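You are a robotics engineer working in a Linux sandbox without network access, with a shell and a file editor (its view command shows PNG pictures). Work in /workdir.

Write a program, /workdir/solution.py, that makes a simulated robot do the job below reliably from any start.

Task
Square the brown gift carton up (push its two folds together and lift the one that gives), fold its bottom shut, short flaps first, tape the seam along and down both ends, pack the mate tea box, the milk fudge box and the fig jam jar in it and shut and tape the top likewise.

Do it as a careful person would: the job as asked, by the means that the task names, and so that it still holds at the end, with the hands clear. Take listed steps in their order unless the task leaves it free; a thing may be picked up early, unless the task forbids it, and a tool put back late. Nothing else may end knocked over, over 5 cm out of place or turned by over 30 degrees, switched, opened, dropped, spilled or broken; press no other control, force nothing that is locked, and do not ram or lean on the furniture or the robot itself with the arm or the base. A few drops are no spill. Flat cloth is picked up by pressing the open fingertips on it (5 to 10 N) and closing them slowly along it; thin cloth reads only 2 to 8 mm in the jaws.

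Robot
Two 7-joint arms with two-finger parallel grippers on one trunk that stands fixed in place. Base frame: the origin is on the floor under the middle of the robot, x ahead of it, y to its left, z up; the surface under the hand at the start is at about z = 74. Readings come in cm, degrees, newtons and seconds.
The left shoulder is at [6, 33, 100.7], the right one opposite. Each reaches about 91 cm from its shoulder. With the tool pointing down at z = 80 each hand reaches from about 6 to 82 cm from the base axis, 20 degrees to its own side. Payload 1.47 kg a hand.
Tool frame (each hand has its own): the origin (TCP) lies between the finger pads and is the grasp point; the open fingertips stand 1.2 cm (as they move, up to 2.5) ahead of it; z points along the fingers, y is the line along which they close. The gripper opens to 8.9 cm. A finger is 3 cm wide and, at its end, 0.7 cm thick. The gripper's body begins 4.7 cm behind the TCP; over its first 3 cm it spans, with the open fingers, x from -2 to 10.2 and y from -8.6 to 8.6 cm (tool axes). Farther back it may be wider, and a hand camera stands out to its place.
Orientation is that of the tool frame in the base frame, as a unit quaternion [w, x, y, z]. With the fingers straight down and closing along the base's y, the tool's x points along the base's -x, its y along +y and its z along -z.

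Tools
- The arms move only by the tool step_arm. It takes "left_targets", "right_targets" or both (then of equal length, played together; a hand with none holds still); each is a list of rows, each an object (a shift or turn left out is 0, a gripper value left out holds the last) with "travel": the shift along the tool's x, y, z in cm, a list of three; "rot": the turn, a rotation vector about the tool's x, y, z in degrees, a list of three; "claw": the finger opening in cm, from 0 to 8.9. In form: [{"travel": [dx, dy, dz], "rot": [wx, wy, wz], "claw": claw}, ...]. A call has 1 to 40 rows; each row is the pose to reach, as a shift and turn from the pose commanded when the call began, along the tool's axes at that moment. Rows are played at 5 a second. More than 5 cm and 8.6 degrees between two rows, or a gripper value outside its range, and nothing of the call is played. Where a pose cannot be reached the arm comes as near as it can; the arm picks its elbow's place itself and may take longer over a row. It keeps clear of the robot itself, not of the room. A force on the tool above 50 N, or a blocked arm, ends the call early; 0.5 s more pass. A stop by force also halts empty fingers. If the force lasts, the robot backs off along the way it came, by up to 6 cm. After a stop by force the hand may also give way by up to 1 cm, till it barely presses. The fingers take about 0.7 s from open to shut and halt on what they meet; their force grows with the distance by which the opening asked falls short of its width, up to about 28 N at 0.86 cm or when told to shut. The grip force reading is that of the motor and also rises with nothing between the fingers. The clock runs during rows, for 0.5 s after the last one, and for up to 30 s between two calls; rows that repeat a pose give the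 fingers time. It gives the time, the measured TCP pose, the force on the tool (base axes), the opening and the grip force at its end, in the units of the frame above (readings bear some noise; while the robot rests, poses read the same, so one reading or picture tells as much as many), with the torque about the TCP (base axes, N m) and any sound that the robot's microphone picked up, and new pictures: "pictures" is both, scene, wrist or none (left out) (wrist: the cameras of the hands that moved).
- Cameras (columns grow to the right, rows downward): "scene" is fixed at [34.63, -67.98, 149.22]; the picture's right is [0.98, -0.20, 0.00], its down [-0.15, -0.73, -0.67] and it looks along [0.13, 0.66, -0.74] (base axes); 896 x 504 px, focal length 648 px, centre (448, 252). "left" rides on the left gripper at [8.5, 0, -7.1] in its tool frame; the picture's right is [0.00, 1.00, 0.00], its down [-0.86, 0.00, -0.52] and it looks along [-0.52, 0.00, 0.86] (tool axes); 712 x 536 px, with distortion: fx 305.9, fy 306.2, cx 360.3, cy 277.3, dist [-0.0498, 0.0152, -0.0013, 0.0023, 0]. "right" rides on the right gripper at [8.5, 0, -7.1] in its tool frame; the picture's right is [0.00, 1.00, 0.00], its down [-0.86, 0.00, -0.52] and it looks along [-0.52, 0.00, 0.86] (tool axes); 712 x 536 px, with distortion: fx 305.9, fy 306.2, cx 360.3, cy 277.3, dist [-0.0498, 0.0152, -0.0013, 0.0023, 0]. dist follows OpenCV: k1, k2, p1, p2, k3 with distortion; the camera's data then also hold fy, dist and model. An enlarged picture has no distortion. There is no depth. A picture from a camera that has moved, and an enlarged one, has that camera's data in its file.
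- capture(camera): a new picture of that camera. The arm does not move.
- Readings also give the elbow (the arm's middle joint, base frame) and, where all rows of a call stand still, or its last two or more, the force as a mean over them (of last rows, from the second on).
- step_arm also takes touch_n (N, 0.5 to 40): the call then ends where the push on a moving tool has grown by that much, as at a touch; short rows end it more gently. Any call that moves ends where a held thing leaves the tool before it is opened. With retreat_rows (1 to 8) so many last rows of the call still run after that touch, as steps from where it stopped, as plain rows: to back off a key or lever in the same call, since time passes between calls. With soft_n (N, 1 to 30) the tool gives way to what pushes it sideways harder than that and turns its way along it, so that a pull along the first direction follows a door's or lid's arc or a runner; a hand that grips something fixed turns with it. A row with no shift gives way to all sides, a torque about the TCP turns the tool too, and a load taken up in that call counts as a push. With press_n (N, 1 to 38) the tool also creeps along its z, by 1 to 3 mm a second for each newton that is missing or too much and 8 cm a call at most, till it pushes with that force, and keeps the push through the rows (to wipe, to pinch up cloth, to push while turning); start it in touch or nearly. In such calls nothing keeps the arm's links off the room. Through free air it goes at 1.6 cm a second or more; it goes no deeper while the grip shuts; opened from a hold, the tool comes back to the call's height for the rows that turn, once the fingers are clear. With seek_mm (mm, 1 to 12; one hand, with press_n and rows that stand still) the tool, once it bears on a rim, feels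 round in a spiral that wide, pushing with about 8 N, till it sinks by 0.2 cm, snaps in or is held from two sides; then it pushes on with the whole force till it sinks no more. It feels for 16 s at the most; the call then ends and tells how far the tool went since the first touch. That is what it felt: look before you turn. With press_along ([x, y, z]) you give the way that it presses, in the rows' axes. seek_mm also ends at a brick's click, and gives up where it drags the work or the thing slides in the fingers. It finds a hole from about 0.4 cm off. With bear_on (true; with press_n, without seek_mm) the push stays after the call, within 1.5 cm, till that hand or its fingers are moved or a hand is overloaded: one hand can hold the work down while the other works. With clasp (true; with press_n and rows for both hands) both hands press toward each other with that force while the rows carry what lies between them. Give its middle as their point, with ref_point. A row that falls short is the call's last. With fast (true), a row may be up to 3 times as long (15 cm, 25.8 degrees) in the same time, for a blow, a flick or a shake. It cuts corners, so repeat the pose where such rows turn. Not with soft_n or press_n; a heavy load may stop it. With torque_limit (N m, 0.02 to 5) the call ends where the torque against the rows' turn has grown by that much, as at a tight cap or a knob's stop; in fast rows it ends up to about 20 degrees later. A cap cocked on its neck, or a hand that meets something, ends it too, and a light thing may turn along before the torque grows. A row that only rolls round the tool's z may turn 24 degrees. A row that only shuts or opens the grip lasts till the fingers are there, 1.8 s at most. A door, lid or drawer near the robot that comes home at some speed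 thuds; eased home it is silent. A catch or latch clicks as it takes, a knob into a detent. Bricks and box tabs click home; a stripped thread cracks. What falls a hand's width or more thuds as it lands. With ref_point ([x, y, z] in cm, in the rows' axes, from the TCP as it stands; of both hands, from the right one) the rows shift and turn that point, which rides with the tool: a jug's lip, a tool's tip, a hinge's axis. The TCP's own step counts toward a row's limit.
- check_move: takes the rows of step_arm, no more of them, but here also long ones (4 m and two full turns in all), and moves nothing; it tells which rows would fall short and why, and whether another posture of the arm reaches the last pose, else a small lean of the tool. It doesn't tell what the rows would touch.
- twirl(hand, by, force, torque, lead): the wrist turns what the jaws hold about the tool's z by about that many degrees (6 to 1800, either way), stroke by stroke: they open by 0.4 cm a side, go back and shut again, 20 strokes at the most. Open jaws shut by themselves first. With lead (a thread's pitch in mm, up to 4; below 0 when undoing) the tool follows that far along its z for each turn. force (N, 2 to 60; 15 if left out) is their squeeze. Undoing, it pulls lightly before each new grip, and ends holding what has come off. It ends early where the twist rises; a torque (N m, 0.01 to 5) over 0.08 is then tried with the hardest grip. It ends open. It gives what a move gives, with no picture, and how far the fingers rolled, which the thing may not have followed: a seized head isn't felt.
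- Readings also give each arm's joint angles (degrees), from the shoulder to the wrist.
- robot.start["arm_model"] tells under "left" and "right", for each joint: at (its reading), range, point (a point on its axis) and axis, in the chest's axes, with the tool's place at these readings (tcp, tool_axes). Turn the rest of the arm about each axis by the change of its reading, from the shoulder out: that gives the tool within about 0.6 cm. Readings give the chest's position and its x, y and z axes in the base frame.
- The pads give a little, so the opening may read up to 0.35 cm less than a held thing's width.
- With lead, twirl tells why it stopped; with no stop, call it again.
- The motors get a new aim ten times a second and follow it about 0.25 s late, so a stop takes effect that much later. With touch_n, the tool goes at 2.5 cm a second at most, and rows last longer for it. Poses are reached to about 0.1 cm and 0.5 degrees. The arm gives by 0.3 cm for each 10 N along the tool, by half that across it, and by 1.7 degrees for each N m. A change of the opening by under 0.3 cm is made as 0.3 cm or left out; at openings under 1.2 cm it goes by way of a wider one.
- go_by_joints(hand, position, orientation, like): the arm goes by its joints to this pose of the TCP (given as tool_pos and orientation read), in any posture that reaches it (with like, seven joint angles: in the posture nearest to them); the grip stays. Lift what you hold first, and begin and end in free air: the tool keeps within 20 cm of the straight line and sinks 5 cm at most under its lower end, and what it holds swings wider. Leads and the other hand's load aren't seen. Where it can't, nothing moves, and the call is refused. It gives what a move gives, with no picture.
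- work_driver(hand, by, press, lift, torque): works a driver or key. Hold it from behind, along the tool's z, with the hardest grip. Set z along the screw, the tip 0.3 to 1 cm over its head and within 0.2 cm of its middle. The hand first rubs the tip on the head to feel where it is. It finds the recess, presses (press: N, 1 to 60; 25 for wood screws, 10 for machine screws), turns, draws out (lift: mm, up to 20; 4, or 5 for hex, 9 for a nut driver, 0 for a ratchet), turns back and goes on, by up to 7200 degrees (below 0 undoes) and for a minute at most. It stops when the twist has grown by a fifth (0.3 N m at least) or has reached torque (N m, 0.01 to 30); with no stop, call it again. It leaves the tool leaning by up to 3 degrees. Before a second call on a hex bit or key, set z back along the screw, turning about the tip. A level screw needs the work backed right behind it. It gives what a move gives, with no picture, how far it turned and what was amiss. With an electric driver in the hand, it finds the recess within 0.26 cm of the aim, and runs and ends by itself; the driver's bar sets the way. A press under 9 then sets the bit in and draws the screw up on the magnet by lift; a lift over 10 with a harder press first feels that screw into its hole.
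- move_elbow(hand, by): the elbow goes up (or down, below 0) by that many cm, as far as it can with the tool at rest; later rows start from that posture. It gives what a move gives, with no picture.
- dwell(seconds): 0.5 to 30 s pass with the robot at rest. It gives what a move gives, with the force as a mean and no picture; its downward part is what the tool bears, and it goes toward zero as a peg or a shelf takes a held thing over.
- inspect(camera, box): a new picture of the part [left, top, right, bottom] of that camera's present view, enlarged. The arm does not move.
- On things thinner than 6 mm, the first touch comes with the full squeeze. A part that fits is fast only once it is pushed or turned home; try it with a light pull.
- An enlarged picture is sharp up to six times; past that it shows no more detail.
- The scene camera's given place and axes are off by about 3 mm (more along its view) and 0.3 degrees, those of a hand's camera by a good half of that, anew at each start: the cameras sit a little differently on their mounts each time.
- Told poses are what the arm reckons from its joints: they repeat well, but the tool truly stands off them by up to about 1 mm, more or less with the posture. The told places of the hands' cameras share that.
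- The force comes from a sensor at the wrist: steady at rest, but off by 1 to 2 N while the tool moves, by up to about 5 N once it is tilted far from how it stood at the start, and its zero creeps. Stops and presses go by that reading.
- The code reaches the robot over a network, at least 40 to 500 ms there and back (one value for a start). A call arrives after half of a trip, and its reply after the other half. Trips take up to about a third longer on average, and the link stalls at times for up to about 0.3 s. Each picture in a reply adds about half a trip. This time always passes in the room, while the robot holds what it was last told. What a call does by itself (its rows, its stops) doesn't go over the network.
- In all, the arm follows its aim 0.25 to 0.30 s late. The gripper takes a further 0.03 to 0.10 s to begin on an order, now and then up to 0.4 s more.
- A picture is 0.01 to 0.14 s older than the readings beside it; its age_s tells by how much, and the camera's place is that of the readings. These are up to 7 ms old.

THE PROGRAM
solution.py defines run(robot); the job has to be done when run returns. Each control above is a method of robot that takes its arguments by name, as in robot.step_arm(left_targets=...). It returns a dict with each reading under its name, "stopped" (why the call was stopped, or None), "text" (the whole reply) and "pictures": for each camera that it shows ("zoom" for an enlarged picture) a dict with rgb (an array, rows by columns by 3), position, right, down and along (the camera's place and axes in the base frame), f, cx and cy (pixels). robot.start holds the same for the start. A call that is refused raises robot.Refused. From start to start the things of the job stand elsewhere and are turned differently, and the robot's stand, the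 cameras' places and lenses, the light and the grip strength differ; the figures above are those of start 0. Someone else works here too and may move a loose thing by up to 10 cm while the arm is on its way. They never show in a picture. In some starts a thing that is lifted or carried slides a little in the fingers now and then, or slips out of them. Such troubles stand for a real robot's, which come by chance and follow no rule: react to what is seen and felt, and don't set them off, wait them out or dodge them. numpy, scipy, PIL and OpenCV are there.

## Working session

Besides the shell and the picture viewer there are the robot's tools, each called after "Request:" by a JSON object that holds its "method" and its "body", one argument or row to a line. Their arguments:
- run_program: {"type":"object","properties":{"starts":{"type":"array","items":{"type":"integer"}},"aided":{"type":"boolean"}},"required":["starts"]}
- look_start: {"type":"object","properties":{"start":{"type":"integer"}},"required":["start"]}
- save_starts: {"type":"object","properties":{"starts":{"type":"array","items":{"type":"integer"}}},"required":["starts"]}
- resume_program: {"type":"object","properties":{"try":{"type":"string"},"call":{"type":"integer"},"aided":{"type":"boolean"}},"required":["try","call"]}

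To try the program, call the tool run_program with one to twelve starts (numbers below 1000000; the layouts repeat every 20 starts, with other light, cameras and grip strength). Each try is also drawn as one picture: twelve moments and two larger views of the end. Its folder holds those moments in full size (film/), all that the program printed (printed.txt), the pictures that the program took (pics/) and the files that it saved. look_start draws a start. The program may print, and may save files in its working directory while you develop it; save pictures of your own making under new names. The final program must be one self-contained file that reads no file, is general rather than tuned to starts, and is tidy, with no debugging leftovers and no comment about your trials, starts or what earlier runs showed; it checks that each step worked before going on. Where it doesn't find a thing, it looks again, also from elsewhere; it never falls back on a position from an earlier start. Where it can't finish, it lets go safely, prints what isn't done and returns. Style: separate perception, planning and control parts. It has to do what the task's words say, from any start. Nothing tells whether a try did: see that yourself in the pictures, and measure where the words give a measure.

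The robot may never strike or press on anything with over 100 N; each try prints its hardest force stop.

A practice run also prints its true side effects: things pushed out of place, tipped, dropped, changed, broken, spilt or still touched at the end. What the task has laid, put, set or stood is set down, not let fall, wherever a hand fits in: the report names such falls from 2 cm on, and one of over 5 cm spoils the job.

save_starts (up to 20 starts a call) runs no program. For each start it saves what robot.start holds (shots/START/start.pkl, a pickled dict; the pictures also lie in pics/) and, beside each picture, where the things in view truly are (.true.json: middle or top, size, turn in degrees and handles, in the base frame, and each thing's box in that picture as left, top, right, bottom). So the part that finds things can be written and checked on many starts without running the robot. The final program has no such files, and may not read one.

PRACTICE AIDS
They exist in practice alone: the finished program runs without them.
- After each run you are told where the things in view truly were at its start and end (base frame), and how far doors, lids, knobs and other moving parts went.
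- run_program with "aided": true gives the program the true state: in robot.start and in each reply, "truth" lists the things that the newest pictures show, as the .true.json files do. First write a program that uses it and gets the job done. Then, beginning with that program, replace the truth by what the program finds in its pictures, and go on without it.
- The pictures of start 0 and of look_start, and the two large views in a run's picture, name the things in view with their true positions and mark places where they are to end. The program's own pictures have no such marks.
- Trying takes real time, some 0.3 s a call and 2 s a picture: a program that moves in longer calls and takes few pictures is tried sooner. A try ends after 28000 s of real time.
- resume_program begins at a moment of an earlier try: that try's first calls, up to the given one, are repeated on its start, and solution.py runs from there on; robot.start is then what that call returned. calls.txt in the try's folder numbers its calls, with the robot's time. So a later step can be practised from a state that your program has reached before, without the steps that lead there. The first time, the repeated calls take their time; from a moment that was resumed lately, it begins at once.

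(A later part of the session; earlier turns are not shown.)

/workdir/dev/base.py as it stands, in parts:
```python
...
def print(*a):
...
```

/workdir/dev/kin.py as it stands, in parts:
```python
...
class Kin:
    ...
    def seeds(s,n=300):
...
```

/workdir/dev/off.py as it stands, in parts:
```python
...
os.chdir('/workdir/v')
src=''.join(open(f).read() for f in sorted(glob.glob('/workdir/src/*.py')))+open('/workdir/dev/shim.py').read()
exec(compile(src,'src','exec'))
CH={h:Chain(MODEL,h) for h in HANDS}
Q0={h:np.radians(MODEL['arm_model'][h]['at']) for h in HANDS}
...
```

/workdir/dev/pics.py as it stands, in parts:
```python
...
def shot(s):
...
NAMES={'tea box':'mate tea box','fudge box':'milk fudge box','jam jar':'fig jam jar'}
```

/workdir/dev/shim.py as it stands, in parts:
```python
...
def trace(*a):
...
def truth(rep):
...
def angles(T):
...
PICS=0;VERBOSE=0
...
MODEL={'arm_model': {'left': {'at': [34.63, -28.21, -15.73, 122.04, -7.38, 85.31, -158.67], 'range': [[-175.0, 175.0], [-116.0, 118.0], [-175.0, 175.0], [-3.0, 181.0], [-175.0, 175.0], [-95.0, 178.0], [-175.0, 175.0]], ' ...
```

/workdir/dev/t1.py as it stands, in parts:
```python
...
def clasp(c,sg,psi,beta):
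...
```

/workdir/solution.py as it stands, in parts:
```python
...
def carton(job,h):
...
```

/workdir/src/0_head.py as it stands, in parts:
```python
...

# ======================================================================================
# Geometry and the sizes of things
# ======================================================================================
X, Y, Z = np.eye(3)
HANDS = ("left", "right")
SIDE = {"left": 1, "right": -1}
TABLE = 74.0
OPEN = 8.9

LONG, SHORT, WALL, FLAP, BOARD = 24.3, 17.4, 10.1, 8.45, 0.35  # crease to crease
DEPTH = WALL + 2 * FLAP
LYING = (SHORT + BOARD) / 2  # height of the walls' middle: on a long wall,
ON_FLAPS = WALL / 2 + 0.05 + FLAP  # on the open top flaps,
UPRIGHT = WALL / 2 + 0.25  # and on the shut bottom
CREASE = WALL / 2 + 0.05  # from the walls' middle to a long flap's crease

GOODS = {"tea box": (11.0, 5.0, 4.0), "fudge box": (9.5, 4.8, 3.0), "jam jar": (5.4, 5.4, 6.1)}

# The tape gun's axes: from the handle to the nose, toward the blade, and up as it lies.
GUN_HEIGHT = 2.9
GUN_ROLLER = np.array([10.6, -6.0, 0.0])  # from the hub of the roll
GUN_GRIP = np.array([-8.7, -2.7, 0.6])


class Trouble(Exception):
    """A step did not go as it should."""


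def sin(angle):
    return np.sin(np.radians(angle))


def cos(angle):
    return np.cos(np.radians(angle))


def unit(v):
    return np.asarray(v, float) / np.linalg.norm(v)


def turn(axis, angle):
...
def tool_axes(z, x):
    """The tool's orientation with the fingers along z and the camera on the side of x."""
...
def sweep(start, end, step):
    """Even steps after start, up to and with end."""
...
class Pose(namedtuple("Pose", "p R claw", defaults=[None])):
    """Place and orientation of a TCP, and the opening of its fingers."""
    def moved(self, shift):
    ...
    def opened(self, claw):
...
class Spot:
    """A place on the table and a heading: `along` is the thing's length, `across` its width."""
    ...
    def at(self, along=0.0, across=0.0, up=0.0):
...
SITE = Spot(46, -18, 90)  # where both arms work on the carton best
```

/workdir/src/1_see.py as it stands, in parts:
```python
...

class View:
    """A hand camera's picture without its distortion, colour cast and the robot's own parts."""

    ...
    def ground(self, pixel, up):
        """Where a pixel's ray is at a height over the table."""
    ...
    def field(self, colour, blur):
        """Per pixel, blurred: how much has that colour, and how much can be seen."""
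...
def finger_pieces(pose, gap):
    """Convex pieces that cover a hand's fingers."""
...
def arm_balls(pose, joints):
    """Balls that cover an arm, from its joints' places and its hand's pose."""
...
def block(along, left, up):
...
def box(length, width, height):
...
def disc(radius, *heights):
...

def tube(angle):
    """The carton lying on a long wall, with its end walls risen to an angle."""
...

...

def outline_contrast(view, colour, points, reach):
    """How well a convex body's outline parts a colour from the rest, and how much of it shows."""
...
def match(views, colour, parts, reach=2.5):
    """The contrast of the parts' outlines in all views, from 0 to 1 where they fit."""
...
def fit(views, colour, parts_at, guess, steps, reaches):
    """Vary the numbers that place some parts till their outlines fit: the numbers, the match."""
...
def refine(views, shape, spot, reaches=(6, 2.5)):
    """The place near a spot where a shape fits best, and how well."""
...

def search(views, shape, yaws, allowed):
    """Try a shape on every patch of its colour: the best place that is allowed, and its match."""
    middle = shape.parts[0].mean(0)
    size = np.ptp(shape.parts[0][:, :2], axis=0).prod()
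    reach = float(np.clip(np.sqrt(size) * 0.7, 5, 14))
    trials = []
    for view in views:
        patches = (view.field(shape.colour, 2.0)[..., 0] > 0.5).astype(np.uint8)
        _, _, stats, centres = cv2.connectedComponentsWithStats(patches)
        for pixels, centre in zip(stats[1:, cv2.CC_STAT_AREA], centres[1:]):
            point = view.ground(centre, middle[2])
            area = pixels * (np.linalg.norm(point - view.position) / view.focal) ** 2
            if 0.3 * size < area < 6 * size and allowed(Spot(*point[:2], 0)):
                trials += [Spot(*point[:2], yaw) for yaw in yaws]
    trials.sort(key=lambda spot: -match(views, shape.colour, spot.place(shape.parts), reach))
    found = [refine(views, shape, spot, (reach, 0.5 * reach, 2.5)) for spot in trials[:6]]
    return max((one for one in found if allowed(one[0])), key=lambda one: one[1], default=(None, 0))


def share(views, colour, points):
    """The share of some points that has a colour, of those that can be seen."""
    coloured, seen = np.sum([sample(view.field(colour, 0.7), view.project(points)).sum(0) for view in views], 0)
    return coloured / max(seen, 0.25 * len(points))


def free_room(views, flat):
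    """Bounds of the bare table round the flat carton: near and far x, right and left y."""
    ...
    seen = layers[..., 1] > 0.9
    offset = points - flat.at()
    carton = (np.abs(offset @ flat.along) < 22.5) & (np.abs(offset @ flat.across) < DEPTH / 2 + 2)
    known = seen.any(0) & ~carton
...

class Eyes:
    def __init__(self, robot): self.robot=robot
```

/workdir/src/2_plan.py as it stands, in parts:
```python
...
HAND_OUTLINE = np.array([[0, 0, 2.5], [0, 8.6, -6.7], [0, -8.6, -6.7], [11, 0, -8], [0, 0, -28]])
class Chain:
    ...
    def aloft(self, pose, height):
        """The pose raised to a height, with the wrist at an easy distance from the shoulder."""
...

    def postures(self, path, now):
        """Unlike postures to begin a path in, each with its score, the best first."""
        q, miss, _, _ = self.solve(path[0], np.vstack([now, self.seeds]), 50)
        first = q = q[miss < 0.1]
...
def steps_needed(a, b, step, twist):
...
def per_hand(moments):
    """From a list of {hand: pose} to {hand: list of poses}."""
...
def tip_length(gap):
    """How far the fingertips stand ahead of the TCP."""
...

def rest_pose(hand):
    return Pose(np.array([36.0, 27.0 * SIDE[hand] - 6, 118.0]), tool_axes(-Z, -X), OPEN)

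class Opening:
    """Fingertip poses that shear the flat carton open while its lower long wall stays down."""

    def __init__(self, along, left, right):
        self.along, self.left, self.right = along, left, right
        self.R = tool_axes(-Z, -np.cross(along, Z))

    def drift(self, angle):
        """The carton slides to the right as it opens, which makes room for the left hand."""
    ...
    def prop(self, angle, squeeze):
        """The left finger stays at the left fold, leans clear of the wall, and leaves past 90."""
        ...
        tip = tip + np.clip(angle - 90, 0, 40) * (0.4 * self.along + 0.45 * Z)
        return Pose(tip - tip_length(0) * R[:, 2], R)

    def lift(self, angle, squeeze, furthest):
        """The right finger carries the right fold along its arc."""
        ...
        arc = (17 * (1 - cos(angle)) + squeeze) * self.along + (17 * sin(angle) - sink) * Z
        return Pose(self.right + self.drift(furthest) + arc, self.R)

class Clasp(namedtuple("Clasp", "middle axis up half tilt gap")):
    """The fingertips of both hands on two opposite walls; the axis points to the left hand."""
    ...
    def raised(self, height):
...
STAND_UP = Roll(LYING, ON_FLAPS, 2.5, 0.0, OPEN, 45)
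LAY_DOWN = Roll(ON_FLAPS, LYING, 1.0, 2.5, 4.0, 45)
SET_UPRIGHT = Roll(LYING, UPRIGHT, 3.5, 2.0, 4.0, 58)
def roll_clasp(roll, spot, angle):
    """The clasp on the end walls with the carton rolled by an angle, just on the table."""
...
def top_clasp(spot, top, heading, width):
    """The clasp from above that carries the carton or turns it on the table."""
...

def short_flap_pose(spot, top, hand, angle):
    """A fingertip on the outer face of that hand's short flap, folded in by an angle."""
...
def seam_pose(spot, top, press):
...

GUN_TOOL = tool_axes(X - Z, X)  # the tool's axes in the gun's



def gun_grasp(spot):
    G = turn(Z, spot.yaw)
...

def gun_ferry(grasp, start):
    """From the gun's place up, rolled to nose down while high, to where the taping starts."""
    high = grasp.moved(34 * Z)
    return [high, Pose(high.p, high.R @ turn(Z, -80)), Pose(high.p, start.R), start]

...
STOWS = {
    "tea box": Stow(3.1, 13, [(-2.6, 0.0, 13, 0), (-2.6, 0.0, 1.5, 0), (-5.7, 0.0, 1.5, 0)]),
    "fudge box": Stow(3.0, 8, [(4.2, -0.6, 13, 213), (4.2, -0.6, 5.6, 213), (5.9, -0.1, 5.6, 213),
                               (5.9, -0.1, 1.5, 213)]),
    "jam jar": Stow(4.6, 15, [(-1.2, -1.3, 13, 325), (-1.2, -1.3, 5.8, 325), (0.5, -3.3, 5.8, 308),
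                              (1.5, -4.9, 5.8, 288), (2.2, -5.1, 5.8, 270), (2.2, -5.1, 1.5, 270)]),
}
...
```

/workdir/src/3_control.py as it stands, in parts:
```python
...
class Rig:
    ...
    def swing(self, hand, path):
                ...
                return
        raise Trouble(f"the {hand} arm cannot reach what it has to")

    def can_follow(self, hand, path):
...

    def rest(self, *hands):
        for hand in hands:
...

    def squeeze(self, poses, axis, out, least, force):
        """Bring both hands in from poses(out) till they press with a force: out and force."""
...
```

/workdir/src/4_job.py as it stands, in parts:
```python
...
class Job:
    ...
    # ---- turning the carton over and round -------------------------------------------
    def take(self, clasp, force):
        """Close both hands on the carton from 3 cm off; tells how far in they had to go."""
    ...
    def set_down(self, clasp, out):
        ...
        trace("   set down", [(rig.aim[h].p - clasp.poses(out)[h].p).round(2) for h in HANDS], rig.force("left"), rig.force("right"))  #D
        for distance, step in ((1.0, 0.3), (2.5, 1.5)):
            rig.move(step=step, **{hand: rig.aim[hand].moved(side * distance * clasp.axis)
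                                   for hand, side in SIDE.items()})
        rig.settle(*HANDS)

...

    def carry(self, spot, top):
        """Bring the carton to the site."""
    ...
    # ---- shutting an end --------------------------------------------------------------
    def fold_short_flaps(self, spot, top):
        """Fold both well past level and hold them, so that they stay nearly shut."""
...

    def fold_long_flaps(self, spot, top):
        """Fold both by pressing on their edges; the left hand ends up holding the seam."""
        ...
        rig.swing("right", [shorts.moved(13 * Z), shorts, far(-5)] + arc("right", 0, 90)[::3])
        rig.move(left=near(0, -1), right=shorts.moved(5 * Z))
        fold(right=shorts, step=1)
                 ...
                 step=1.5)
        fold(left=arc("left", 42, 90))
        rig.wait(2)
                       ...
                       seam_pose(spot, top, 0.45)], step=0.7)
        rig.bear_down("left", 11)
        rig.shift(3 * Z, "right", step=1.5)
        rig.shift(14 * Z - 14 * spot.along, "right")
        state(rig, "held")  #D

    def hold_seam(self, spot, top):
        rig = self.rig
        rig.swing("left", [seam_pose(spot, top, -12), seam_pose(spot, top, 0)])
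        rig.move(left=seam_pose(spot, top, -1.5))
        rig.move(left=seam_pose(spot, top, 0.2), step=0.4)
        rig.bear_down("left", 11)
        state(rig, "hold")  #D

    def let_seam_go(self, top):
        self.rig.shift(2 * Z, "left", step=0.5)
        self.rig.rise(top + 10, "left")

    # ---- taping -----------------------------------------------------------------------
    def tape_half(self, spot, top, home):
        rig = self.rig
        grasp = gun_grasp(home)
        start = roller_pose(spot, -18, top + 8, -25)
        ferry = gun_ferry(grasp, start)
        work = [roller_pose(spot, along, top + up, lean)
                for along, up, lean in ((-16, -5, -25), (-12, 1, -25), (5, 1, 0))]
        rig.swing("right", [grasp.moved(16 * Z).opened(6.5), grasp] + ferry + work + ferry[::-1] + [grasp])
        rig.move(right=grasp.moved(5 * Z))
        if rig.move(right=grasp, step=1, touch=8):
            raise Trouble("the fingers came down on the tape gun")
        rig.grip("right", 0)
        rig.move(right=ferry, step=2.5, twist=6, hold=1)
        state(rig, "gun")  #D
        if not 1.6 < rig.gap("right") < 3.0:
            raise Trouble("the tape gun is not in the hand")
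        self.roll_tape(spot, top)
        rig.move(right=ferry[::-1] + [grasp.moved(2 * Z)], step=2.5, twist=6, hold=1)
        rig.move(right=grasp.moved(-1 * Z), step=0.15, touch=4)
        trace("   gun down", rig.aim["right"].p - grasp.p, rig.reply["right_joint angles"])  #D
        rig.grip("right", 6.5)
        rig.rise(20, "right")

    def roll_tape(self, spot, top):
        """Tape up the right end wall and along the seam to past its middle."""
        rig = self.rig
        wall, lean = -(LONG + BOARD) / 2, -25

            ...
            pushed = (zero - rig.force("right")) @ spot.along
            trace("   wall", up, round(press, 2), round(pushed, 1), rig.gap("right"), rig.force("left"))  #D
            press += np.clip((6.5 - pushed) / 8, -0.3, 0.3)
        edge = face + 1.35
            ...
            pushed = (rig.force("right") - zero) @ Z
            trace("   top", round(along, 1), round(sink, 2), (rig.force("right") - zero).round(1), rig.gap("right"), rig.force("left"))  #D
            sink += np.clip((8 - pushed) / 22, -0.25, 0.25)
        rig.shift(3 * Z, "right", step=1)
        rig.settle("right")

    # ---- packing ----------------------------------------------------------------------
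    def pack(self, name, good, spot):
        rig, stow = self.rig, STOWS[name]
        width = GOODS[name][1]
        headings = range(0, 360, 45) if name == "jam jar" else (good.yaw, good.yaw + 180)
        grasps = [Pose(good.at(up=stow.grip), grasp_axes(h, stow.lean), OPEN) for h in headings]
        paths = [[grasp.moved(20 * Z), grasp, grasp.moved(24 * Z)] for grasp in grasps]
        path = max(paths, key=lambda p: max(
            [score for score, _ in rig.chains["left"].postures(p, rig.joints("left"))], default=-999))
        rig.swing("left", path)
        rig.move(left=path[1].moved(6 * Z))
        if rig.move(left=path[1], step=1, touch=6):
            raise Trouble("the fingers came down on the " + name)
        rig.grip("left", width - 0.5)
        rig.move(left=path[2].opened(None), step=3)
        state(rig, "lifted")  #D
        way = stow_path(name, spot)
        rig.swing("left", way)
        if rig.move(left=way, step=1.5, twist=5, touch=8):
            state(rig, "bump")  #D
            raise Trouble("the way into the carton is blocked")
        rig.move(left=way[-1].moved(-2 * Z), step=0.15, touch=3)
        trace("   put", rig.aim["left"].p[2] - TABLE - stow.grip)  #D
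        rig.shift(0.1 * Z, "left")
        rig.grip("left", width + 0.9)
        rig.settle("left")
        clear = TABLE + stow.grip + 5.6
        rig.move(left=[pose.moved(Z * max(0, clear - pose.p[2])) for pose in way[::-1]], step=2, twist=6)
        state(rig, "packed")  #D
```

View /workdir/v/a.png

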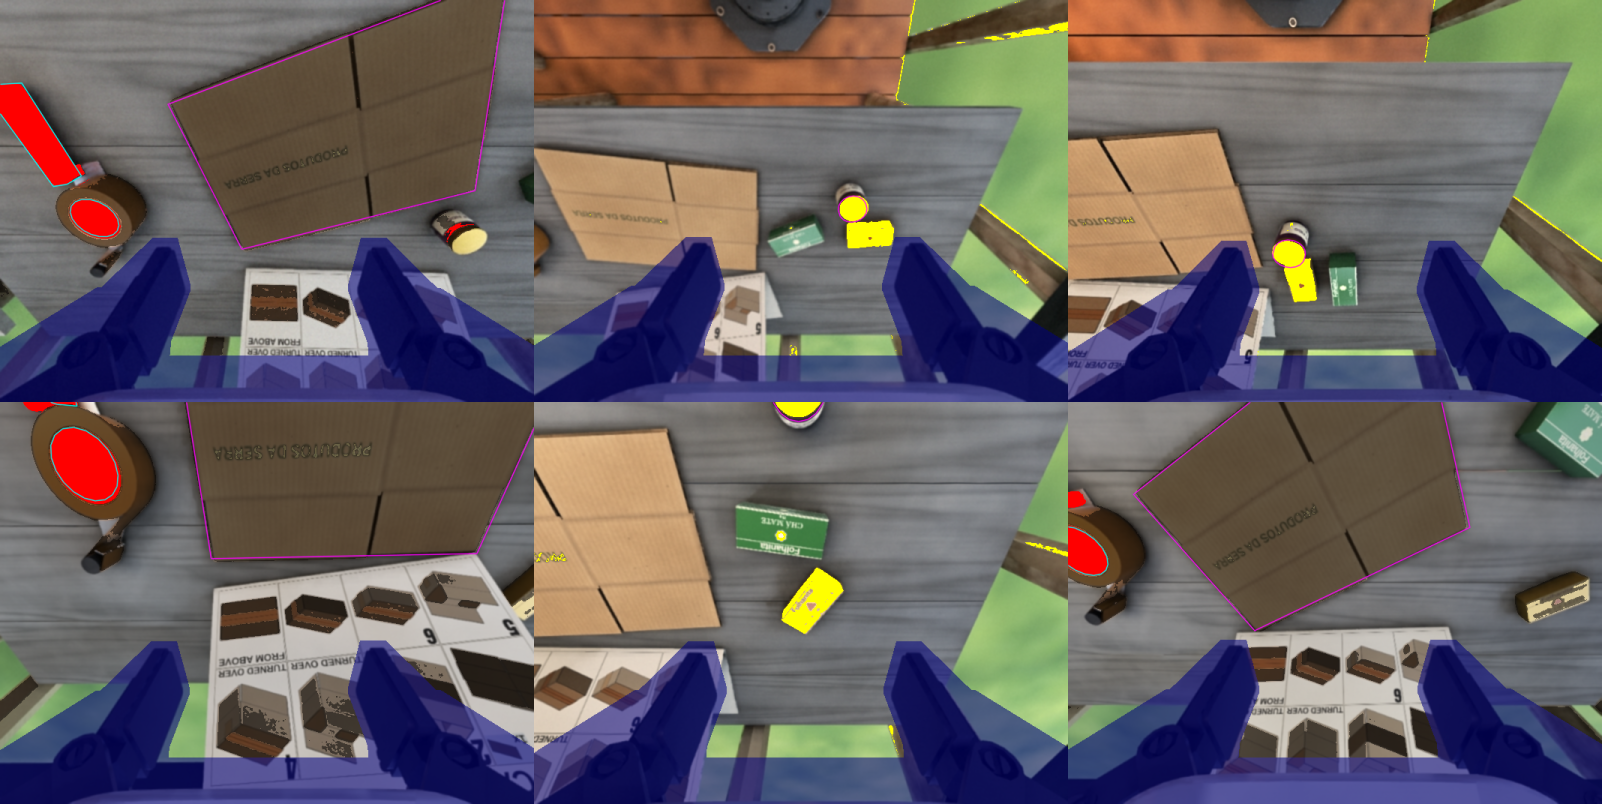

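```bash
cd /workdir; cp -r src v/src_old; python3 - <<'E'
s=open('src/1_see.py').read()
i=s.index('def tube(angle)'); j=s.index('def outline_contrast')
s=s[:i]+'''# A thing as the cameras see it: its name, its colour, and its convex parts in its own axes.
Shape = namedtuple("Shape", "name colour parts")


def tube(angle):
    """The carton lying on a long wall, with its end walls risen to an angle."""
    low = block((-LONG / 2 - 0.1, LONG / 2 + 0.1), (-DEPTH / 2, DEPTH / 2), (0, BOARD))
    high = low + [-(SHORT - 0.7 * cos(angle)) * cos(angle), 0, SHORT * sin(angle)]
    return Shape("carton", "card", [np.vstack([low, high])])


def standing(top, flaps=None):
    """The carton on end: shut at that height, or with its long flaps folded in by two angles."""
    points = box(LONG + BOARD, SHORT + BOARD, top + BOARD / 2)
    for side, angle in zip((1, -1), flaps or ()):
        edge = side * (SHORT / 2 + 0.15 - FLAP * sin(angle))
        points = np.vstack([points, block((-LONG / 2, LONG / 2), (edge,), (top + FLAP * cos(angle),))])
    return Shape("carton", "card", [points])


ON_ITS_SIDE = Shape("carton", "card", [
    block((-LONG / 2 - 0.2, LONG / 2 + 0.2), (-UPRIGHT, DEPTH / 2), (0, 2 * LYING))])
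GUN = Shape("tape gun", "red", [
    disc(3.7, GUN_HEIGHT + 2.45), block((-18.8, -6.0), (-3.7, -1.5), (1.4, 4.4))])
LOOKS = {"tea box": Shape("tea box", "green", [box(*GOODS["tea box"])]),
         "fudge box": Shape("fudge box", "yellow", [box(*GOODS["fudge box"])]),
         "jam jar": Shape("jam jar", "yellow", [disc(2.6, 5.7, 6.1)])}


'''+s[j:]
i=s.index('def search('); j=s.index('def share(')
s=s[:i]+'''def search(views, shape, yaws, allowed):
    """Try a shape all over the patches of its colour: the best place that is allowed, its match."""
    middle = shape.parts[0].mean(0)
    size = np.sqrt(np.ptp(shape.parts[0][:, :2], axis=0).prod())
    reach = float(np.clip(0.7 * size, 5, 14))
    trials = []
    for view in views:
        patches = (view.field(shape.colour, 2.0)[..., 0] > 0.5).astype(np.uint8)
        count, labels, stats, centres = cv2.connectedComponentsWithStats(patches)
        for label in range(1, count):
            pixel = np.linalg.norm(view.ground(centres[label], middle[2]) - view.position) / view.focal
            if not 0.3 < stats[label, cv2.CC_STAT_AREA] * (pixel / size) ** 2 < 8:
                continue
            stride = max(2, int(0.3 * size / pixel))
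            inside = np.argwhere(labels[::stride, ::stride] == label)[:, ::-1] * stride
            for seed in [centres[label], *inside]:
                x, y, _ = view.ground(seed, middle[2])
                trials += [Spot(*Spot(x, y, yaw).at(-middle[0], middle[1])[:2], yaw) for yaw in yaws]
    trials = sorted(filter(allowed, trials),
                    key=lambda spot: -match(views, shape.colour, spot.place(shape.parts), reach))
    found = [refine(views, shape, spot, (reach, 0.5 * reach, 2.5)) for spot in trials[:6]]
    return max((one for one in found if allowed(one[0])), key=lambda one: one[1], default=(None, 0))


'''+s[j:]
s=s.replace("offset = points - flat.at()\n","offset = points - flat.at(-8.4)\n")
i=s.index('class Eyes')
s=s[:i]+'''def on_table(right, left):
    return lambda spot: 15 < spot.x < 85 and right < spot.y < left


def seam_left(spot):
    """The same place of a two-ended thing, with its length pointing to the left."""
    return Spot(spot.x, spot.y, spot.yaw % 180)


def locate_carton(views, shape, expected):
    """Near where it is expected, else anywhere."""
    spot, score = refine(views, shape, expected, (12, 6, 2.5))
    if score < GOOD_MATCH:
        spot, score = max((spot, score), search(views, shape, range(0, 180, 15), on_table(-50, 15)),
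                          key=lambda one: one[1])
    return spot, score


def locate_tube(views, expected, angle):
    """The middle of the lying carton's lower wall, the angle of its end walls, and the match."""
    spot, _ = locate_carton(views, tube(angle), expected)
    if not 0 < spot.yaw % 360 < 180:
        spot = Spot(*spot.at(-SHORT * cos(angle))[:2], spot.yaw % 180)
    best, score = fit(views, "card", lambda x: Spot(*x[:3]).place(tube(np.clip(x[3], 1, 140)).parts),
                      np.array([spot.x, spot.y, spot.yaw % 360, angle + 1]), np.array([1, 1, 3, 5.0]),
                      (12, 6, 2.5, 2.5))
    return (Spot(*best[:3]), np.clip(best[3], 2, 140)), score


def locate_open(views, expected, top):
    """The carton on end, the angles of its near and far flap, and the match."""
    spot, _ = locate_carton(views, standing(top, (0, 0)), expected)
    best, score = fit(views, "card", lambda x: Spot(*x[:3]).place(standing(top, tuple(x[3:])).parts),
                      np.array([spot.x, spot.y, spot.yaw % 180, 0, 0]), np.array([1, 1, 3, 10, 10.0]),
                      (12, 6, 2.5, 2.5))
    return (Spot(*best[:3]), best[3:]), score


def tape_cover(views, spot, top):
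    """How much is taped of each 2 cm of the right end wall and the seam, from right to left."""
    across = np.linspace(-1.5, 1.5, 7)
    wall = [[spot.at(-LONG / 2 - 0.2, a, top - down + d) for a in across for d in (-0.4, 0, 0.4)]
            for down in (4.6, 3, 1.2)]
    seam = [[spot.at(along + d, a, top + 0.2) for a in across for d in (-0.5, 0, 0.5)]
            for along in range(-11, 12, 2)]
    return np.array([share(views, "tape", np.array(cell)) for cell in wall + seam])
'''
s=s.replace('''class View:''','''GOOD_MATCH = 0.55


class View:''',1).replace("}\n\n\nGOOD","}\nGOOD")
open('src/1_see.py','w').write(s)

s=open('src/0_head.py').read()
s=s.replace("DEPTH = WALL + 2 * FLAP\n","DEPTH = 27.4  # over the open flaps\n")
s=s.replace("CREASE = WALL / 2 + 0.05  # from the walls' middle to a long flap's crease\n","""CREASE = WALL / 2 + 0.05  # from the walls' middle to a long flap's crease
BOTTOM_UP, TOP_UP = ON_FLAPS + CREASE, UPRIGHT + CREASE  # heights of the end that is up
""")
s=s.replace("OPEN = 8.9\n","""OPEN = 8.9
CAMERA_AT = np.array([8.5, 0.0, -7.1])  # in the tool's axes, as are its right, down and forward
CAMERA_AXES = np.array([[0, 1, 0], [-0.856, 0, -0.517], [-0.517, 0, 0.856]])
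""")
open('src/0_head.py','w').write(s)

s=open('src/2_plan.py').read()
i=s.index('def rest_pose'); j=s.index('class Opening')
s=s[:i]+'''def camera_pose(position, target):
    """The pose that puts a hand's camera at a place, facing a point."""
    forward = unit(target - position)
    right = unit(Y - forward * forward[1])
    R = Rotation.from_matrix(np.column_stack([right, np.cross(forward, right), forward]) @ CAMERA_AXES)
    return Pose(position - R.apply(CAMERA_AT), R.as_matrix(), OPEN)


def watch_pose(site, hand, nearer=0):
    """Out of the other arm's way, with the carton and this hand's end of it in view."""
    side = SIDE[hand]
    return camera_pose(site.at(side * (30 - nearer), -12, 50), site.at(side * (8 - nearer), 14))


def overhead_pose(x, y):
    return camera_pose(np.array([x - 14, y, TABLE + 46]), np.array([x + 4, y, TABLE]))


def choose_site(near, far, right, left):
    """As near the best site as the table's edge and the things around allow."""
    x = max(min(SITE.x, far - 17.5), near + 10.5)
    return Spot(np.clip(x, 37, 50), np.clip((right + left) / 2 + 2, -21, -15), SITE.yaw)


'''+s[j:]
s=s.replace('''    def __init__(self, along, left, right):
        self.along, self.left, self.right = along, left, right
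        self.R = tool_axes(-Z, -np.cross(along, Z))
''','''    def __init__(self, spot, angle, spare=0.0):
        self.along, self.R = spot.along, tool_axes(-Z, -spot.across)
        self.left, self.right = (spot.at(along, 0, tip_length(0) + 0.1) - self.drift(angle)
                                 for along in (12.9 + spare, -29.7 - spare))

    def poses(self, angle, squeeze, furthest=0):
        furthest = max(angle, furthest)
        return {"left": self.prop(furthest, squeeze), "right": self.lift(angle, squeeze, furthest)}
''')
s=s.replace("return Pose(tip - tip_length(0) * R[:, 2], R)\n","return Pose(tip - tip_length(0) * R[:, 2], R, 0)\n").replace("return Pose(self.right + self.drift(furthest) + arc, self.R)","return Pose(self.right + self.drift(furthest) + arc, self.R, 0)")
s=s.replace('''def short_flap_pose''','''def side_clasp(spot, top):
    """The clasp that carries the carton while its flaps stand up."""
    return Clasp(spot.at(up=top - 2.8), spot.along, Z, LONG / 2, 33, 7.0)


def swivel_strokes(spot, site, top, by):
    """Strokes of clasps that turn the shut carton by an angle, on either pair of walls."""
    strokes, yaw = [], spot.yaw
    while abs(by) > 1:
        quarters = np.floor((yaw - (53 if by > 0 else 58)) / 90)
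        heading, width = yaw - 90 * quarters, SHORT if quarters % 2 else LONG
        end = np.clip(heading + by, 55, 145)
        strokes.append([top_clasp(site if strokes else spot, top, heading, width)]
                       + [top_clasp(site, top, h, width) for h in sweep(heading, end, 7)])
        yaw, by = yaw + end - heading, by - end + heading
    return strokes


def short_flap_pose''')
s=s.replace("GUN_TOOL = tool_axes(X - Z, X)  # the tool's axes in the gun's\n\n\n\n","GUN_TOOL = tool_axes(X - Z, X)  # the tool's axes in the gun's\n\n\n")
s=s.replace("(-2.6, 0.0, 1.5, 0), (-5.7, 0.0, 1.5, 0)","(-2.6, 0.0, 2.6, 0), (-5.7, 0.0, 2.6, 0)").replace("5.6, 213","6.4, 213").replace("1.5, 213","2.6, 213").replace(" 5.8, "," 6.4, ").replace("1.5, 270","2.6, 270")
s+='''

def clearance(pose, gap, obstacles):
    """How far the hand stays from blocks given as spot, length, width and height."""
    hand = np.vstack(finger_pieces(pose, gap) + [pose.p + HAND_OUTLINE[3:4] @ pose.R.T,
                                                 pose.p - 5.4 * pose.R[:, 0] - 8 * pose.R[:, 2]])
    gaps = [3.0]
    for spot, length, width, height in obstacles:
        offset = hand - spot.at()
        gaps.append(np.max([np.abs(offset @ spot.along) - length / 2,
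                            np.abs(offset @ spot.across) - width / 2, offset[:, 2] - height], 0).min())
    return min(gaps)


def good_grasp(name, good, heading):
    stow = STOWS[name]
    return Pose(good.at(up=stow.grip), grasp_axes(heading, stow.lean))


def good_ferry(chain, name, good, heading, spot, turning):
    """From a good's place up, and round in one sense or the other, to over the carton."""
    stow, entry = STOWS[name], stow_path(name, spot)[0]
    grasp = good_grasp(name, good, heading)
    high = chain.aloft(grasp, entry.p[2] - TABLE + 1)
    by = turning * ((turning * (spot.yaw + stow.way[0][3] - heading)) % 360)
    middle = chain.aloft(Pose((high.p + entry.p) / 2, turn(Z, by) @ grasp.R), 0).p
    round_about = [Pose(high.p + (middle - high.p) * k, turn(Z, by * k) @ grasp.R) for k in (1 / 3, 2 / 3, 1)]
    return [grasp.moved(8 * Z), high] + round_about + [entry]


def plan_pick(chain, now, name, good, spot, obstacles):
    """Headings of the camera and senses of turning for a good's way, the best first."""
    headings = range(0, 360, 30) if name == "jam jar" else (good.yaw, good.yaw + 180)
    plans = []
    for heading in headings:
        grasp = good_grasp(name, good, heading)
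        room = clearance(grasp, GOODS[name][1] + 2.6, obstacles)
        for turning in (1, -1):
            path = [chain.aloft(grasp, 39), grasp] + good_ferry(chain, name, good, heading, spot, turning)
            postures = chain.postures(path + stow_path(name, spot)[1:3], now, seeds=25)
            if postures:
                plans.append((postures[0][0] + 25 * min(room, 1.5), heading - good.yaw, turning))
    if VERBOSE: trace("   picks", np.round(sorted(plans, reverse=True)[:3]).tolist())  #D
    return [plan[1:] for plan in sorted(plans, reverse=True)]
'''
s=s.replace("def postures(self, path, now):","def postures(self, path, now, seeds=200):").replace("np.vstack([now, self.seeds])","np.vstack([now, self.seeds[:seeds]])")
open('src/2_plan.py','w').write(s)

s=open('src/3_control.py').read()
i=s.index('    def rest(self'); j=s.index('    def squeeze')
s=s[:i]+'''    def post(self, **poses):
        """Send hands to poses high over the table, unless they are there."""
        for hand, pose in poses.items():
            if steps_needed(self.aim[hand], pose, 0.5, 2) > 1 or self.gap(hand) < OPEN - 0.5:
                self.swing(hand, [pose])
                self.move(hold=2, **{hand: pose})

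    def views(self, *hands):
        """New pictures from those hands' cameras."""
        views = []
        for hand in hands:
            other = HANDS[hand == "left"]
            picture = self.robot.capture(camera=hand)["pictures"][hand]
            joints = self.chains[other].forward(self.joints(other)[None])[2][0]
            views.append(View(picture, finger_pieces(self.pose(hand), self.gap(hand)),
                              arm_balls(self.pose(other), joints)))
            keep(self, hand)  #D
        return views

'''+s[j:]
s=s.replace('''        raise Trouble(f"the {hand} arm cannot reach what it has to")
''','''        if not self.can_follow(hand, [entry] + path):
            raise Trouble(f"the {hand} arm cannot reach what it has to")
        self.move(**{hand: [entry, path[0]]})
''')
open('src/3_control.py','w').write(s)
E
cat > v/edit_job.py <<'E'
s=open('/workdir/src/4_job.py').read()
def between_(a,b): return s[s.index(a):s.index(b)]
take=between_('    def take(self','    def carry(self')
shorts=between_('    def fold_short_flaps','    def hold_seam')
rolltape=between_('    def roll_tape','    # ---- packing')
out='''
# ======================================================================================
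# The job: single acts of the hands
# ======================================================================================
class Hands:
    """What the hands do at places that they are given."""

    def __init__(self, rig):
        self.rig = rig
        self.site = SITE
        self.holding_seam = False

    def withdraw(self, *hands):
        """Feel the way up and out from wherever a step broke off."""
        rig = self.rig
        rig.settle(*hands)
        for hand in hands:
            for way in (Z - 0.6 * rig.aim[hand].R[:, 2], Z, Z + SIDE[hand] * Y):
                try:
                    if rig.aim[hand].p[2] < TABLE + 30 and not rig.shift(5 * unit(way), hand, touch=12):
                        rig.move(touch=12, **{hand: rig.aim[hand].moved(Z * (TABLE + 30.5 - rig.aim[hand].p[2]))})
                except Trouble:
                    continue
        rig.settle(*hands)

    # ---- squaring up ----------------------------------------------------------------
    def reach_folds(self, spot, angle):
        opening = Opening(spot, angle)
        preview = per_hand([opening.poses(angle, -1.3)] + [opening.poses(a, 0) for a in sweep(angle, 130, 22)])
        for hand, path in preview.items():
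            self.rig.swing(hand, [path[0].moved(13 * Z)] + path)

    def square_up(self, spot, angle, force):
        """Push the folds together and lift the right one well past square, for it springs back."""
        rig, opening = self.rig, Opening(spot, angle)
        apart = opening.poses(angle, -1.3)
        rig.move(**{hand: pose.moved(6 * Z) for hand, pose in apart.items()})
        if rig.move(step=0.5, touch=8, **apart):
            raise Trouble("a finger came down on something")
        give = 0.3
        if angle < 15:
            out, pressed = rig.squeeze(lambda out: opening.poses(angle, -out), spot.along, 1.3, -3.0, force)
            give = 0.045 * pressed
            opening = Opening(spot, angle, out + give)

        def shear(start, end, **options):
            moments = [opening.poses(a, np.interp(max(a, start), [20, 35, 60], [give, 0.25, 0.1]), start)
                       for a in [start, *sweep(start, end, 4)]]
            rig.move(hold=2, **per_hand(moments), **options)
            state(rig, "shear %d" % end)  #D

        shear(angle, max(angle, 20), step=2)
        shear(max(angle, 20), 124, step=2)
        shear(124, 130, step=0.3, touch=10)
        rig.wait(8)
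        shear(130, 65, step=2)
        rig.shift(3 * Z - 3 * spot.along, "right")
        rig.rise(26, *HANDS)

    # ---- turning the carton over and round -------------------------------------------
'''+take+'''    def convey(self, clasps, force, lift):
        """Take the carton by the first clasp, lead it through the rest, and set it down."""
        rig = self.rig
        try:
            out = self.take(clasps[0], force)
            rig.move(step=2, twist=7, **per_hand([clasp.raised(lift).poses(out) for clasp in clasps]))
            state(rig, "conveyed")  #D
            self.set_down(clasps[-1], out)
        except Trouble:
            rig.shift(-lift * Z, *HANDS, step=0.2, touch=3)
            self.unclasp(unit(rig.aim["left"].p - rig.aim["right"].p))
            raise

    def carry(self, first, last):
        self.approach([first, last])
        self.convey([first, last], 8, 1.0)
        self.rig.shift(12 * Z, *HANDS)

    def roll(self, roll, spot):
        """Give the carton a quarter roll, and set it down at the site."""
        clasps = [roll_clasp(roll, spot, 0)] + [roll_clasp(roll, self.site, a) for a in sweep(0, 90, 7)]
        self.approach(clasps)
        self.convey(clasps, 7, 1.5)
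        self.rig.shift(12 * Z, *HANDS)
        self.rig.move(**{hand: self.rig.aim[hand].moved(10 * Z + 3 * side * Y) for hand, side in SIDE.items()})

    def swivel(self, spot, top, by):
        rig = self.rig
        strokes = swivel_strokes(spot, self.site, top, by)
        self.approach([clasp for stroke in strokes for clasp in stroke + stroke[::-1]])
        for before, stroke in zip([[]] + strokes, strokes):
            if before:
                way_back = [clasp._replace(half=LONG / 2) for clasp in before[::-1]] + stroke[:1]
                rig.move(**per_hand([clasp.raised(6).poses(3) for clasp in way_back]))
            self.convey(stroke, 9, 0.7)
            rig.shift(6 * Z, *HANDS)

    # ---- shutting an end --------------------------------------------------------------
'''+shorts+'''    def hold_seam(self, spot, top):
        rig = self.rig
        rig.swing("left", [seam_pose(spot, top, -12), seam_pose(spot, top, 0)])
        rig.move(left=seam_pose(spot, top, -1.5))
        rig.move(left=seam_pose(spot, top, 0.2), step=0.4)
        self.bear_on_seam(top)

    def bear_on_seam(self, top):
        self.rig.bear_down("left", 11)
        self.holding_seam = True
        state(self.rig, "held")  #D
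        if abs(self.rig.aim["left"].p[2] - seam_pose(self.site, top, 0).p[2]) > 0.9:
            self.let_seam_go(top)
            raise Trouble("the flaps do not lie level under the finger")

    def let_seam_go(self, top):
        if self.holding_seam:
            self.holding_seam = False
            self.rig.shift(2 * Z, "left", step=0.5)
            self.rig.rise(top + 10, "left")

    # ---- taping -----------------------------------------------------------------------
    def reach_gun(self, home, spot, top):
        grasp = gun_grasp(home)
        ferry = gun_ferry(grasp, spot, top)
        work = [roller_pose(spot, along, top + up, lean)
                for along, up, lean in ((-16, -5, -25), (-12, 1, -25), (5, 1, 0))]
        self.rig.swing("right", [grasp.moved(11 * Z).opened(6.5), grasp] + ferry + work + ferry[::-1] + [grasp])

    def tape_half(self, home, spot, top):
        """Take the gun, tape half a seam, and lay the gun back."""
        rig, grasp = self.rig, gun_grasp(home)
        ferry = gun_ferry(grasp, spot, top)
        rig.move(right=grasp.moved(6 * Z))
        if rig.move(right=grasp, step=1, touch=8):
            raise Trouble("the fingers came down on the tape gun")
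        rig.grip("right", 0)
        way = [grasp.moved(2 * Z)]
        try:
            for leg in (ferry[:1], ferry[1:]):
                self.expect_held("right", 2.2, "tape gun")
                rig.move(right=leg, step=2.5, twist=6, hold=1)
                way += leg
            state(rig, "gun")  #D
            rig.views("right")  #D
            self.expect_held("right", 2.2, "tape gun")
            self.roll_tape(spot, top)
            rig.views("right")  #D
        except Trouble:
            rig.shift(3 * Z - 3 * Y * (len(way) > 2), "right")
            raise
        finally:
            self.lay_back("right", way[::-1], 2.2, 6.5)

    def expect_held(self, hand, width, name):
        if not width - 0.42 < self.rig.gap(hand) < width + 0.7:
            raise Trouble(f"the {name} is not in the hand")

    def lay_back(self, hand, way, width, claw):
        """Bring what a hand holds back along a way that ends 2 cm over its place, and let go."""
        rig = self.rig
        if rig.gap(hand) > width - 0.42:
            rig.move(step=2.5, twist=6, hold=1, **{hand: way[:-1] + [way[-1].moved(2 * Z)]})
            rig.move(step=0.2, touch=4, **{hand: way[-1].moved(-3 * Z)})
            trace("   laid back", (rig.aim[hand].p - way[-1].p + 2 * Z).round(2), rig.gap(hand))  #D
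        rig.grip(hand, claw)
        rig.rise(12, hand)

'''+rolltape+'''    # ---- packing ----------------------------------------------------------------------
    def reach_good(self, name, good, spot, plan):
        heading, turning = good.yaw + plan[0], plan[1]
        grasp = good_grasp(name, good, heading)
        ferry = good_ferry(self.rig.chains["left"], name, good, heading, spot, turning)
        self.rig.swing("left", [grasp.moved(9 * Z).opened(OPEN), grasp] + ferry + stow_path(name, spot))

    def pack(self, name, good, spot, plan):
        rig, width = self.rig, GOODS[name][1]
        heading, turning = good.yaw + plan[0], plan[1]
        grasp = good_grasp(name, good, heading)
        ferry = good_ferry(rig.chains["left"], name, good, heading, spot, turning)
        rig.move(left=grasp.moved(7 * Z).opened(width + 2.6), hold=1)
        if rig.move(left=grasp, step=1, touch=5):
            raise Trouble("the fingers came down on the " + name)
        rig.grip("left", width - 0.6)
        way = [grasp.moved(2 * Z)]
        try:
            for leg in (ferry[:1], ferry[1:]):
                self.expect_held("left", width, name)
                rig.move(left=leg, step=3, twist=7, hold=1)
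                way += leg
            state(rig, "ferried")  #D
            rig.views("left")  #D
            self.expect_held("left", width, name)
            self.stow(name, spot)
        except Trouble:
            self.lay_back("left", way[::-1], width, width + 2.6)
            raise

    def stow(self, name, spot):
        """Lead the held good into the carton, set it down, and come out the same way."""
        rig, path = self.rig, stow_path(name, spot)
        foot, passed = TABLE + STOWS[name].grip, path[:1]
        try:
            for pose in path[1:]:
                if rig.move(left=pose, step=1.5, twist=5, touch=7):
                    state(rig, "bump")  #D
                    raise Trouble("the way into the carton is blocked")
                passed.append(pose)
            rig.move(left=path[-1].moved(-3 * Z), step=0.15, touch=3)
            trace("   put %.2f" % (rig.aim["left"].p[2] - foot))  #D
            rig.shift(0.1 * Z, "left")
            rig.grip("left", GOODS[name][1] + 0.9)
            rig.settle("left")
            passed = [pose.moved(Z * max(0, foot + 6.4 - pose.p[2])) for pose in passed]
        finally:
            rig.move(left=passed[::-1], step=2, twist=6)


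# ======================================================================================
# The job: its steps, each with a look before and a check after
# ======================================================================================
class Job:
    def __init__(self, robot):
        self.rig = Rig(robot)
        self.hands = Hands(self.rig)
        self.surveyed = False
        self.shorts_folded = set()

    @property
    def site(self):
        return self.hands.site

    def steps(self):
        def seal(end, top):
            return [(f"shut the {end} and tape one half", self.shut_and_tape, top),
                    (f"turn the carton round for the {end}'s other half", self.turn_round, top),
                    (f"tape the {end}'s other half", self.tape_other_half, top)]

        return ([("square the carton up", self.square_up), ("stand it bottom up", self.stand_up)]
                + seal("bottom", BOTTOM_UP)
                + [("lay it on its side", self.lay_down), ("set it upright", self.set_upright)]
                + [("pack the " + name, self.pack, name) for name in GOODS]
                + seal("top", TOP_UP))

    def run(self):
        steps = self.steps()
        steps = steps[FIRST:LAST]  #D
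        while steps and self.attempt(*steps[0]):
            steps.pop(0)
        try:
            self.hands.let_seam_go(BOTTOM_UP)
            self.watch()
        except (Trouble, self.rig.robot.Refused) as trouble:
            print("The hands could not be parked:", trouble)
        print("Not done: " + "; ".join(step[0] for step in steps) if steps else "The job is done.")

    def attempt(self, title, step, *arguments):
        """Run a step till it ends without trouble, five times at most."""
        for count in range(5):
            trace("==", title, "t%.0f call %d" % (self.rig.reply["time"], CALLS[0]))  #D
            try:
                step(count, *arguments)
                return True
            except (Trouble, self.rig.robot.Refused) as trouble:
                print(f"Trying to {title}: {trouble}")
                state(self.rig, "TROUBLE %s" % trouble)  #D
                self.hands.withdraw(*HANDS[self.hands.holding_seam:])
        return False

    # ---- looking ----------------------------------------------------------------------
    def watch(self, nearer=0):
        """Park the free hands where they see the carton; tells which they are."""
        free = HANDS[self.hands.holding_seam:]
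        self.rig.post(**{hand: watch_pose(self.site, hand, nearer) for hand in free})
        return free

    def find_carton(self, *locators):
        """Look for the carton in several states: the index of the best fit, and what it found."""
        for nearer in (0, 9, -6):
            self.seen = self.rig.views(*self.watch(nearer))
            results = [locate(self.seen) for locate in locators]
            index = int(np.argmax([score for _, score in results]))
            report("carton", results[index][0], [score for _, score in results])  #D
            if results[index][1] >= GOOD_MATCH:
                self.watch()
                return index, results[index][0]
        raise Trouble("the carton is not seen as it should be")

    def as_tube(self, angle):
        return lambda views: locate_tube(views, self.site, angle)

    def as_open(self, top):
        return lambda views: locate_open(views, self.site, top)

    def as_shape(self, shape):
        def locate(views):
            spot, score = locate_carton(views, shape, self.site)
            return seam_left(spot), score
        return locate

    def find(self, shape, hand, yaws, allowed, stations):
        """Look for a thing on the table from one station after the other."""
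        for station in stations:
            self.rig.post(**{hand: station})
            self.seen = self.rig.views(hand)
            spot, score = search(self.seen, shape, yaws, allowed)
            report(shape.name, spot, [score])  #D
            if score >= GOOD_MATCH:
                return spot
        raise Trouble(f"the {shape.name} is not found")

    def confirm(self, shape, spot, *hands):
        """A last look from close by, as the thing may have been moved meanwhile."""
        again, score = refine(self.rig.views(*hands), shape, spot, (14, 6, 3.5))
        report("close " + shape.name, again, [score])  #D
        if score < GOOD_MATCH - 0.1 or again.distance(spot) > 2:
            raise Trouble(f"the {shape.name} is no longer where it was")
        return again

    def off_site(self, spot):
        return spot.distance(self.site) > 2.5 or abs(spot.yaw - self.site.yaw) > 6

    def find_open(self, top):
        """The carton with its flaps up, brought back to the site if it has left it."""
        _, (spot, flaps) = self.find_carton(self.as_open(top))
        if self.off_site(spot):
            self.hands.carry(side_clasp(spot, top), side_clasp(self.site, top))
            _, (spot, flaps) = self.find_carton(self.as_open(top))
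        return spot, flaps

    # ---- squaring up and turning over ---------------------------------------------------
    def square_up(self, count):
        states = [self.as_tube(angle) for angle in ((2, 40, 88) if count else (2,))]
        _, (spot, angle) = self.find_carton(*states)
        if not self.surveyed:
            self.hands.site, self.surveyed = choose_site(*free_room(self.seen, spot)), True
            trace("   site", self.site, free_room(self.seen, spot))  #D
        if angle < 78:
            angle = angle if angle > 8 else 2
            self.hands.reach_folds(spot, angle)
            if count < 3:
                self.confirm(tube(angle), spot, *HANDS)
            self.hands.square_up(spot, angle, 17 + 3 * count)
            _, (spot, angle) = self.find_carton(self.as_tube(88), self.as_tube(2))
        if not 78 <= angle < 102:
            raise Trouble("it has not stayed square")

    def stand_up(self, count):
        states = self.as_tube(88), self.as_open(BOTTOM_UP)
        stands, (spot, angle) = self.find_carton(*states)
        if not stands and self.off_site(spot):
            spot = Spot(*spot.at(-15 * cos(angle) / sin(angle))[:2], spot.yaw)
            self.hands.carry(*(top_clasp(place, 2 * LYING, place.yaw, LONG) for place in (spot, self.site)))
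            stands, (spot, angle) = self.find_carton(*states)
        if not stands:
            self.hands.roll(STAND_UP, Spot(*spot.at(-11 * cos(angle) / sin(angle))[:2], spot.yaw))
            if not self.find_carton(*states)[0]:
                raise Trouble("it does not stand")

    def quarter_roll(self, roll, before, after):
        states = self.as_shape(before), self.as_shape(after)
        rolled, spot = self.find_carton(*states)
        if not rolled:
            self.hands.roll(roll, spot)
            if not self.find_carton(*states)[0]:
                raise Trouble("it has not gone over")

    def lay_down(self, count):
        self.quarter_roll(LAY_DOWN, standing(BOTTOM_UP), ON_ITS_SIDE)

    def set_upright(self, count):
        self.quarter_roll(SET_UPRIGHT, ON_ITS_SIDE, standing(TOP_UP, (0, 0)))

    # ---- sealing an end -----------------------------------------------------------------
    def shut_and_tape(self, count, top):
        if not self.hands.holding_seam:
            spot, flaps = self.find_open(top)
            if max(flaps) < 25:
                self.hands.fold_short_flaps(spot, top)
            self.hands.fold_long_flaps(spot, top, max(flaps) < 25)
        self.tape(top)

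    def tape_other_half(self, count, top):
        if not self.hands.holding_seam:
            _, spot = self.find_carton(self.as_shape(standing(top)))
            if self.off_site(spot):
                self.hands.carry(*(top_clasp(place, top, place.yaw, LONG) for place in (spot, self.site)))
                _, spot = self.find_carton(self.as_shape(standing(top)))
            self.hands.hold_seam(spot, top)
        self.tape(top)

    def tape(self, top):
        """With the left hand on the seam: tape its right half, unless that is taped."""
        _, spot = self.find_carton(self.as_shape(standing(top)))
        trace("   tape", tape_cover(self.seen, spot, top).round(1))  #D
        if tape_cover(self.seen, spot, top)[:10].min() < 0.5:
            stations = [watch_pose(self.site, "right"), overhead_pose(56, -54), overhead_pose(42, -58)]
            home = self.find(GUN, "right", range(0, 360, 20), on_table(-80, -25), stations)
            self.hands.reach_gun(home, spot, top)
            self.hands.tape_half(self.confirm(GUN, home, "right"), spot, top)
            _, spot = self.find_carton(self.as_shape(standing(top)))
            trace("   tape", tape_cover(self.seen, spot, top).round(1))  #D
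            if tape_cover(self.seen, spot, top)[:10].min() < 0.5:
                raise Trouble("the tape has gaps")
        self.hands.let_seam_go(top)

    def turn_round(self, count, top):
        """Turn the carton till the taped half of its seam lies on the left."""
        for done in (False, True):
            _, spot = self.find_carton(self.as_shape(standing(top)))
            seam = tape_cover(self.seen, spot, top)[3:]
            by = self.site.yaw - spot.yaw + 180 * (seam[:4].mean() > seam[-4:].mean())
            if abs(by) < 6:
                return
            if done:
                raise Trouble("it has not come round")
            self.hands.swivel(spot, top, by)

    # ---- packing ------------------------------------------------------------------------
    def pack(self, count, name):
        spot, _ = self.find_open(TOP_UP)
        stations = [overhead_pose(54, 14), overhead_pose(38, 22), overhead_pose(64, 6)]

        def yaws(name):
            return [0] if name == "jam jar" else range(0, 180, 30)

        good = self.find(LOOKS[name], "left", yaws(name), on_table(spot.y + 12, 50), stations)
        obstacles = [(spot, LONG, SHORT, TOP_UP + FLAP)]
        for other in list(GOODS)[list(GOODS).index(name) + 1:]:
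            place, score = search(self.seen, LOOKS[other], yaws(other), on_table(spot.y + 12, 50))
            if score >= GOOD_MATCH:
                obstacles.append((place, *GOODS[other]))
        plans = plan_pick(self.rig.chains["left"], self.rig.joints("left"), name, good, spot, obstacles)
        if not plans:
            raise Trouble("it is out of reach")
        plan = plans[count // 2 % len(plans)]
        self.hands.reach_good(name, good, spot, plan)
        close = self.confirm(LOOKS[name], good, "left")
        self.hands.pack(name, Spot(close.x, close.y, good.yaw if name == "jam jar" else close.yaw), spot, plan)
        self.rig.post(left=camera_pose(spot.at(5, -2, 44), spot.at(0, 4)))
        self.rig.views("left")  #D


def run(robot):
    robot = rigged(robot)  #D
    Job(robot).run()
'''
out=out.replace('''        for distance, step in ((1.0, 0.3), (2.5, 1.5)):
            rig.move(step=step, **{hand: rig.aim[hand].moved(side * distance * clasp.axis)
                                   for hand, side in SIDE.items()})
''','''        self.unclasp(clasp.axis)

    def unclasp(self, axis):
        rig = self.rig
        for distance, step in ((1.0, 0.3), (2.5, 1.5)):
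            rig.move(step=step, **{hand: rig.aim[hand].moved(side * distance * axis)
                                   for hand, side in SIDE.items()})
''')
out=out.replace("def fold_long_flaps(self, spot, top):","def fold_long_flaps(self, spot, top, upright):")
a=out.index("        rig.move(left=near(0, -1), right=shorts.moved(5 * Z))"); b=out.index('        fold(left=arc("left", 42, 90))')
out=out[:a]+'''        rig.move(left=near(0, -1))
        if upright:
            rig.move(right=shorts.moved(5 * Z))
            fold(right=shorts, step=1)
        rig.move(left=near(0, 0.45), step=0.3, hold=2)
        fold(left=arc("left", 0, 42))
        if upright:
            rig.move(right=[shorts.moved(2 * Z + spot.across), shorts.moved(12 * Z + 3 * spot.across)],
                     step=1.5)
'''+out[b:]
out=out.replace('''        rig.bear_down("left", 11)
        rig.shift(3 * Z, "right", step=1.5)
        rig.shift(14 * Z - 14 * spot.along, "right")
        state(rig, "held")  #D
''','''        self.bear_on_seam(top)
        rig.shift(3 * Z, "right", step=1.5)
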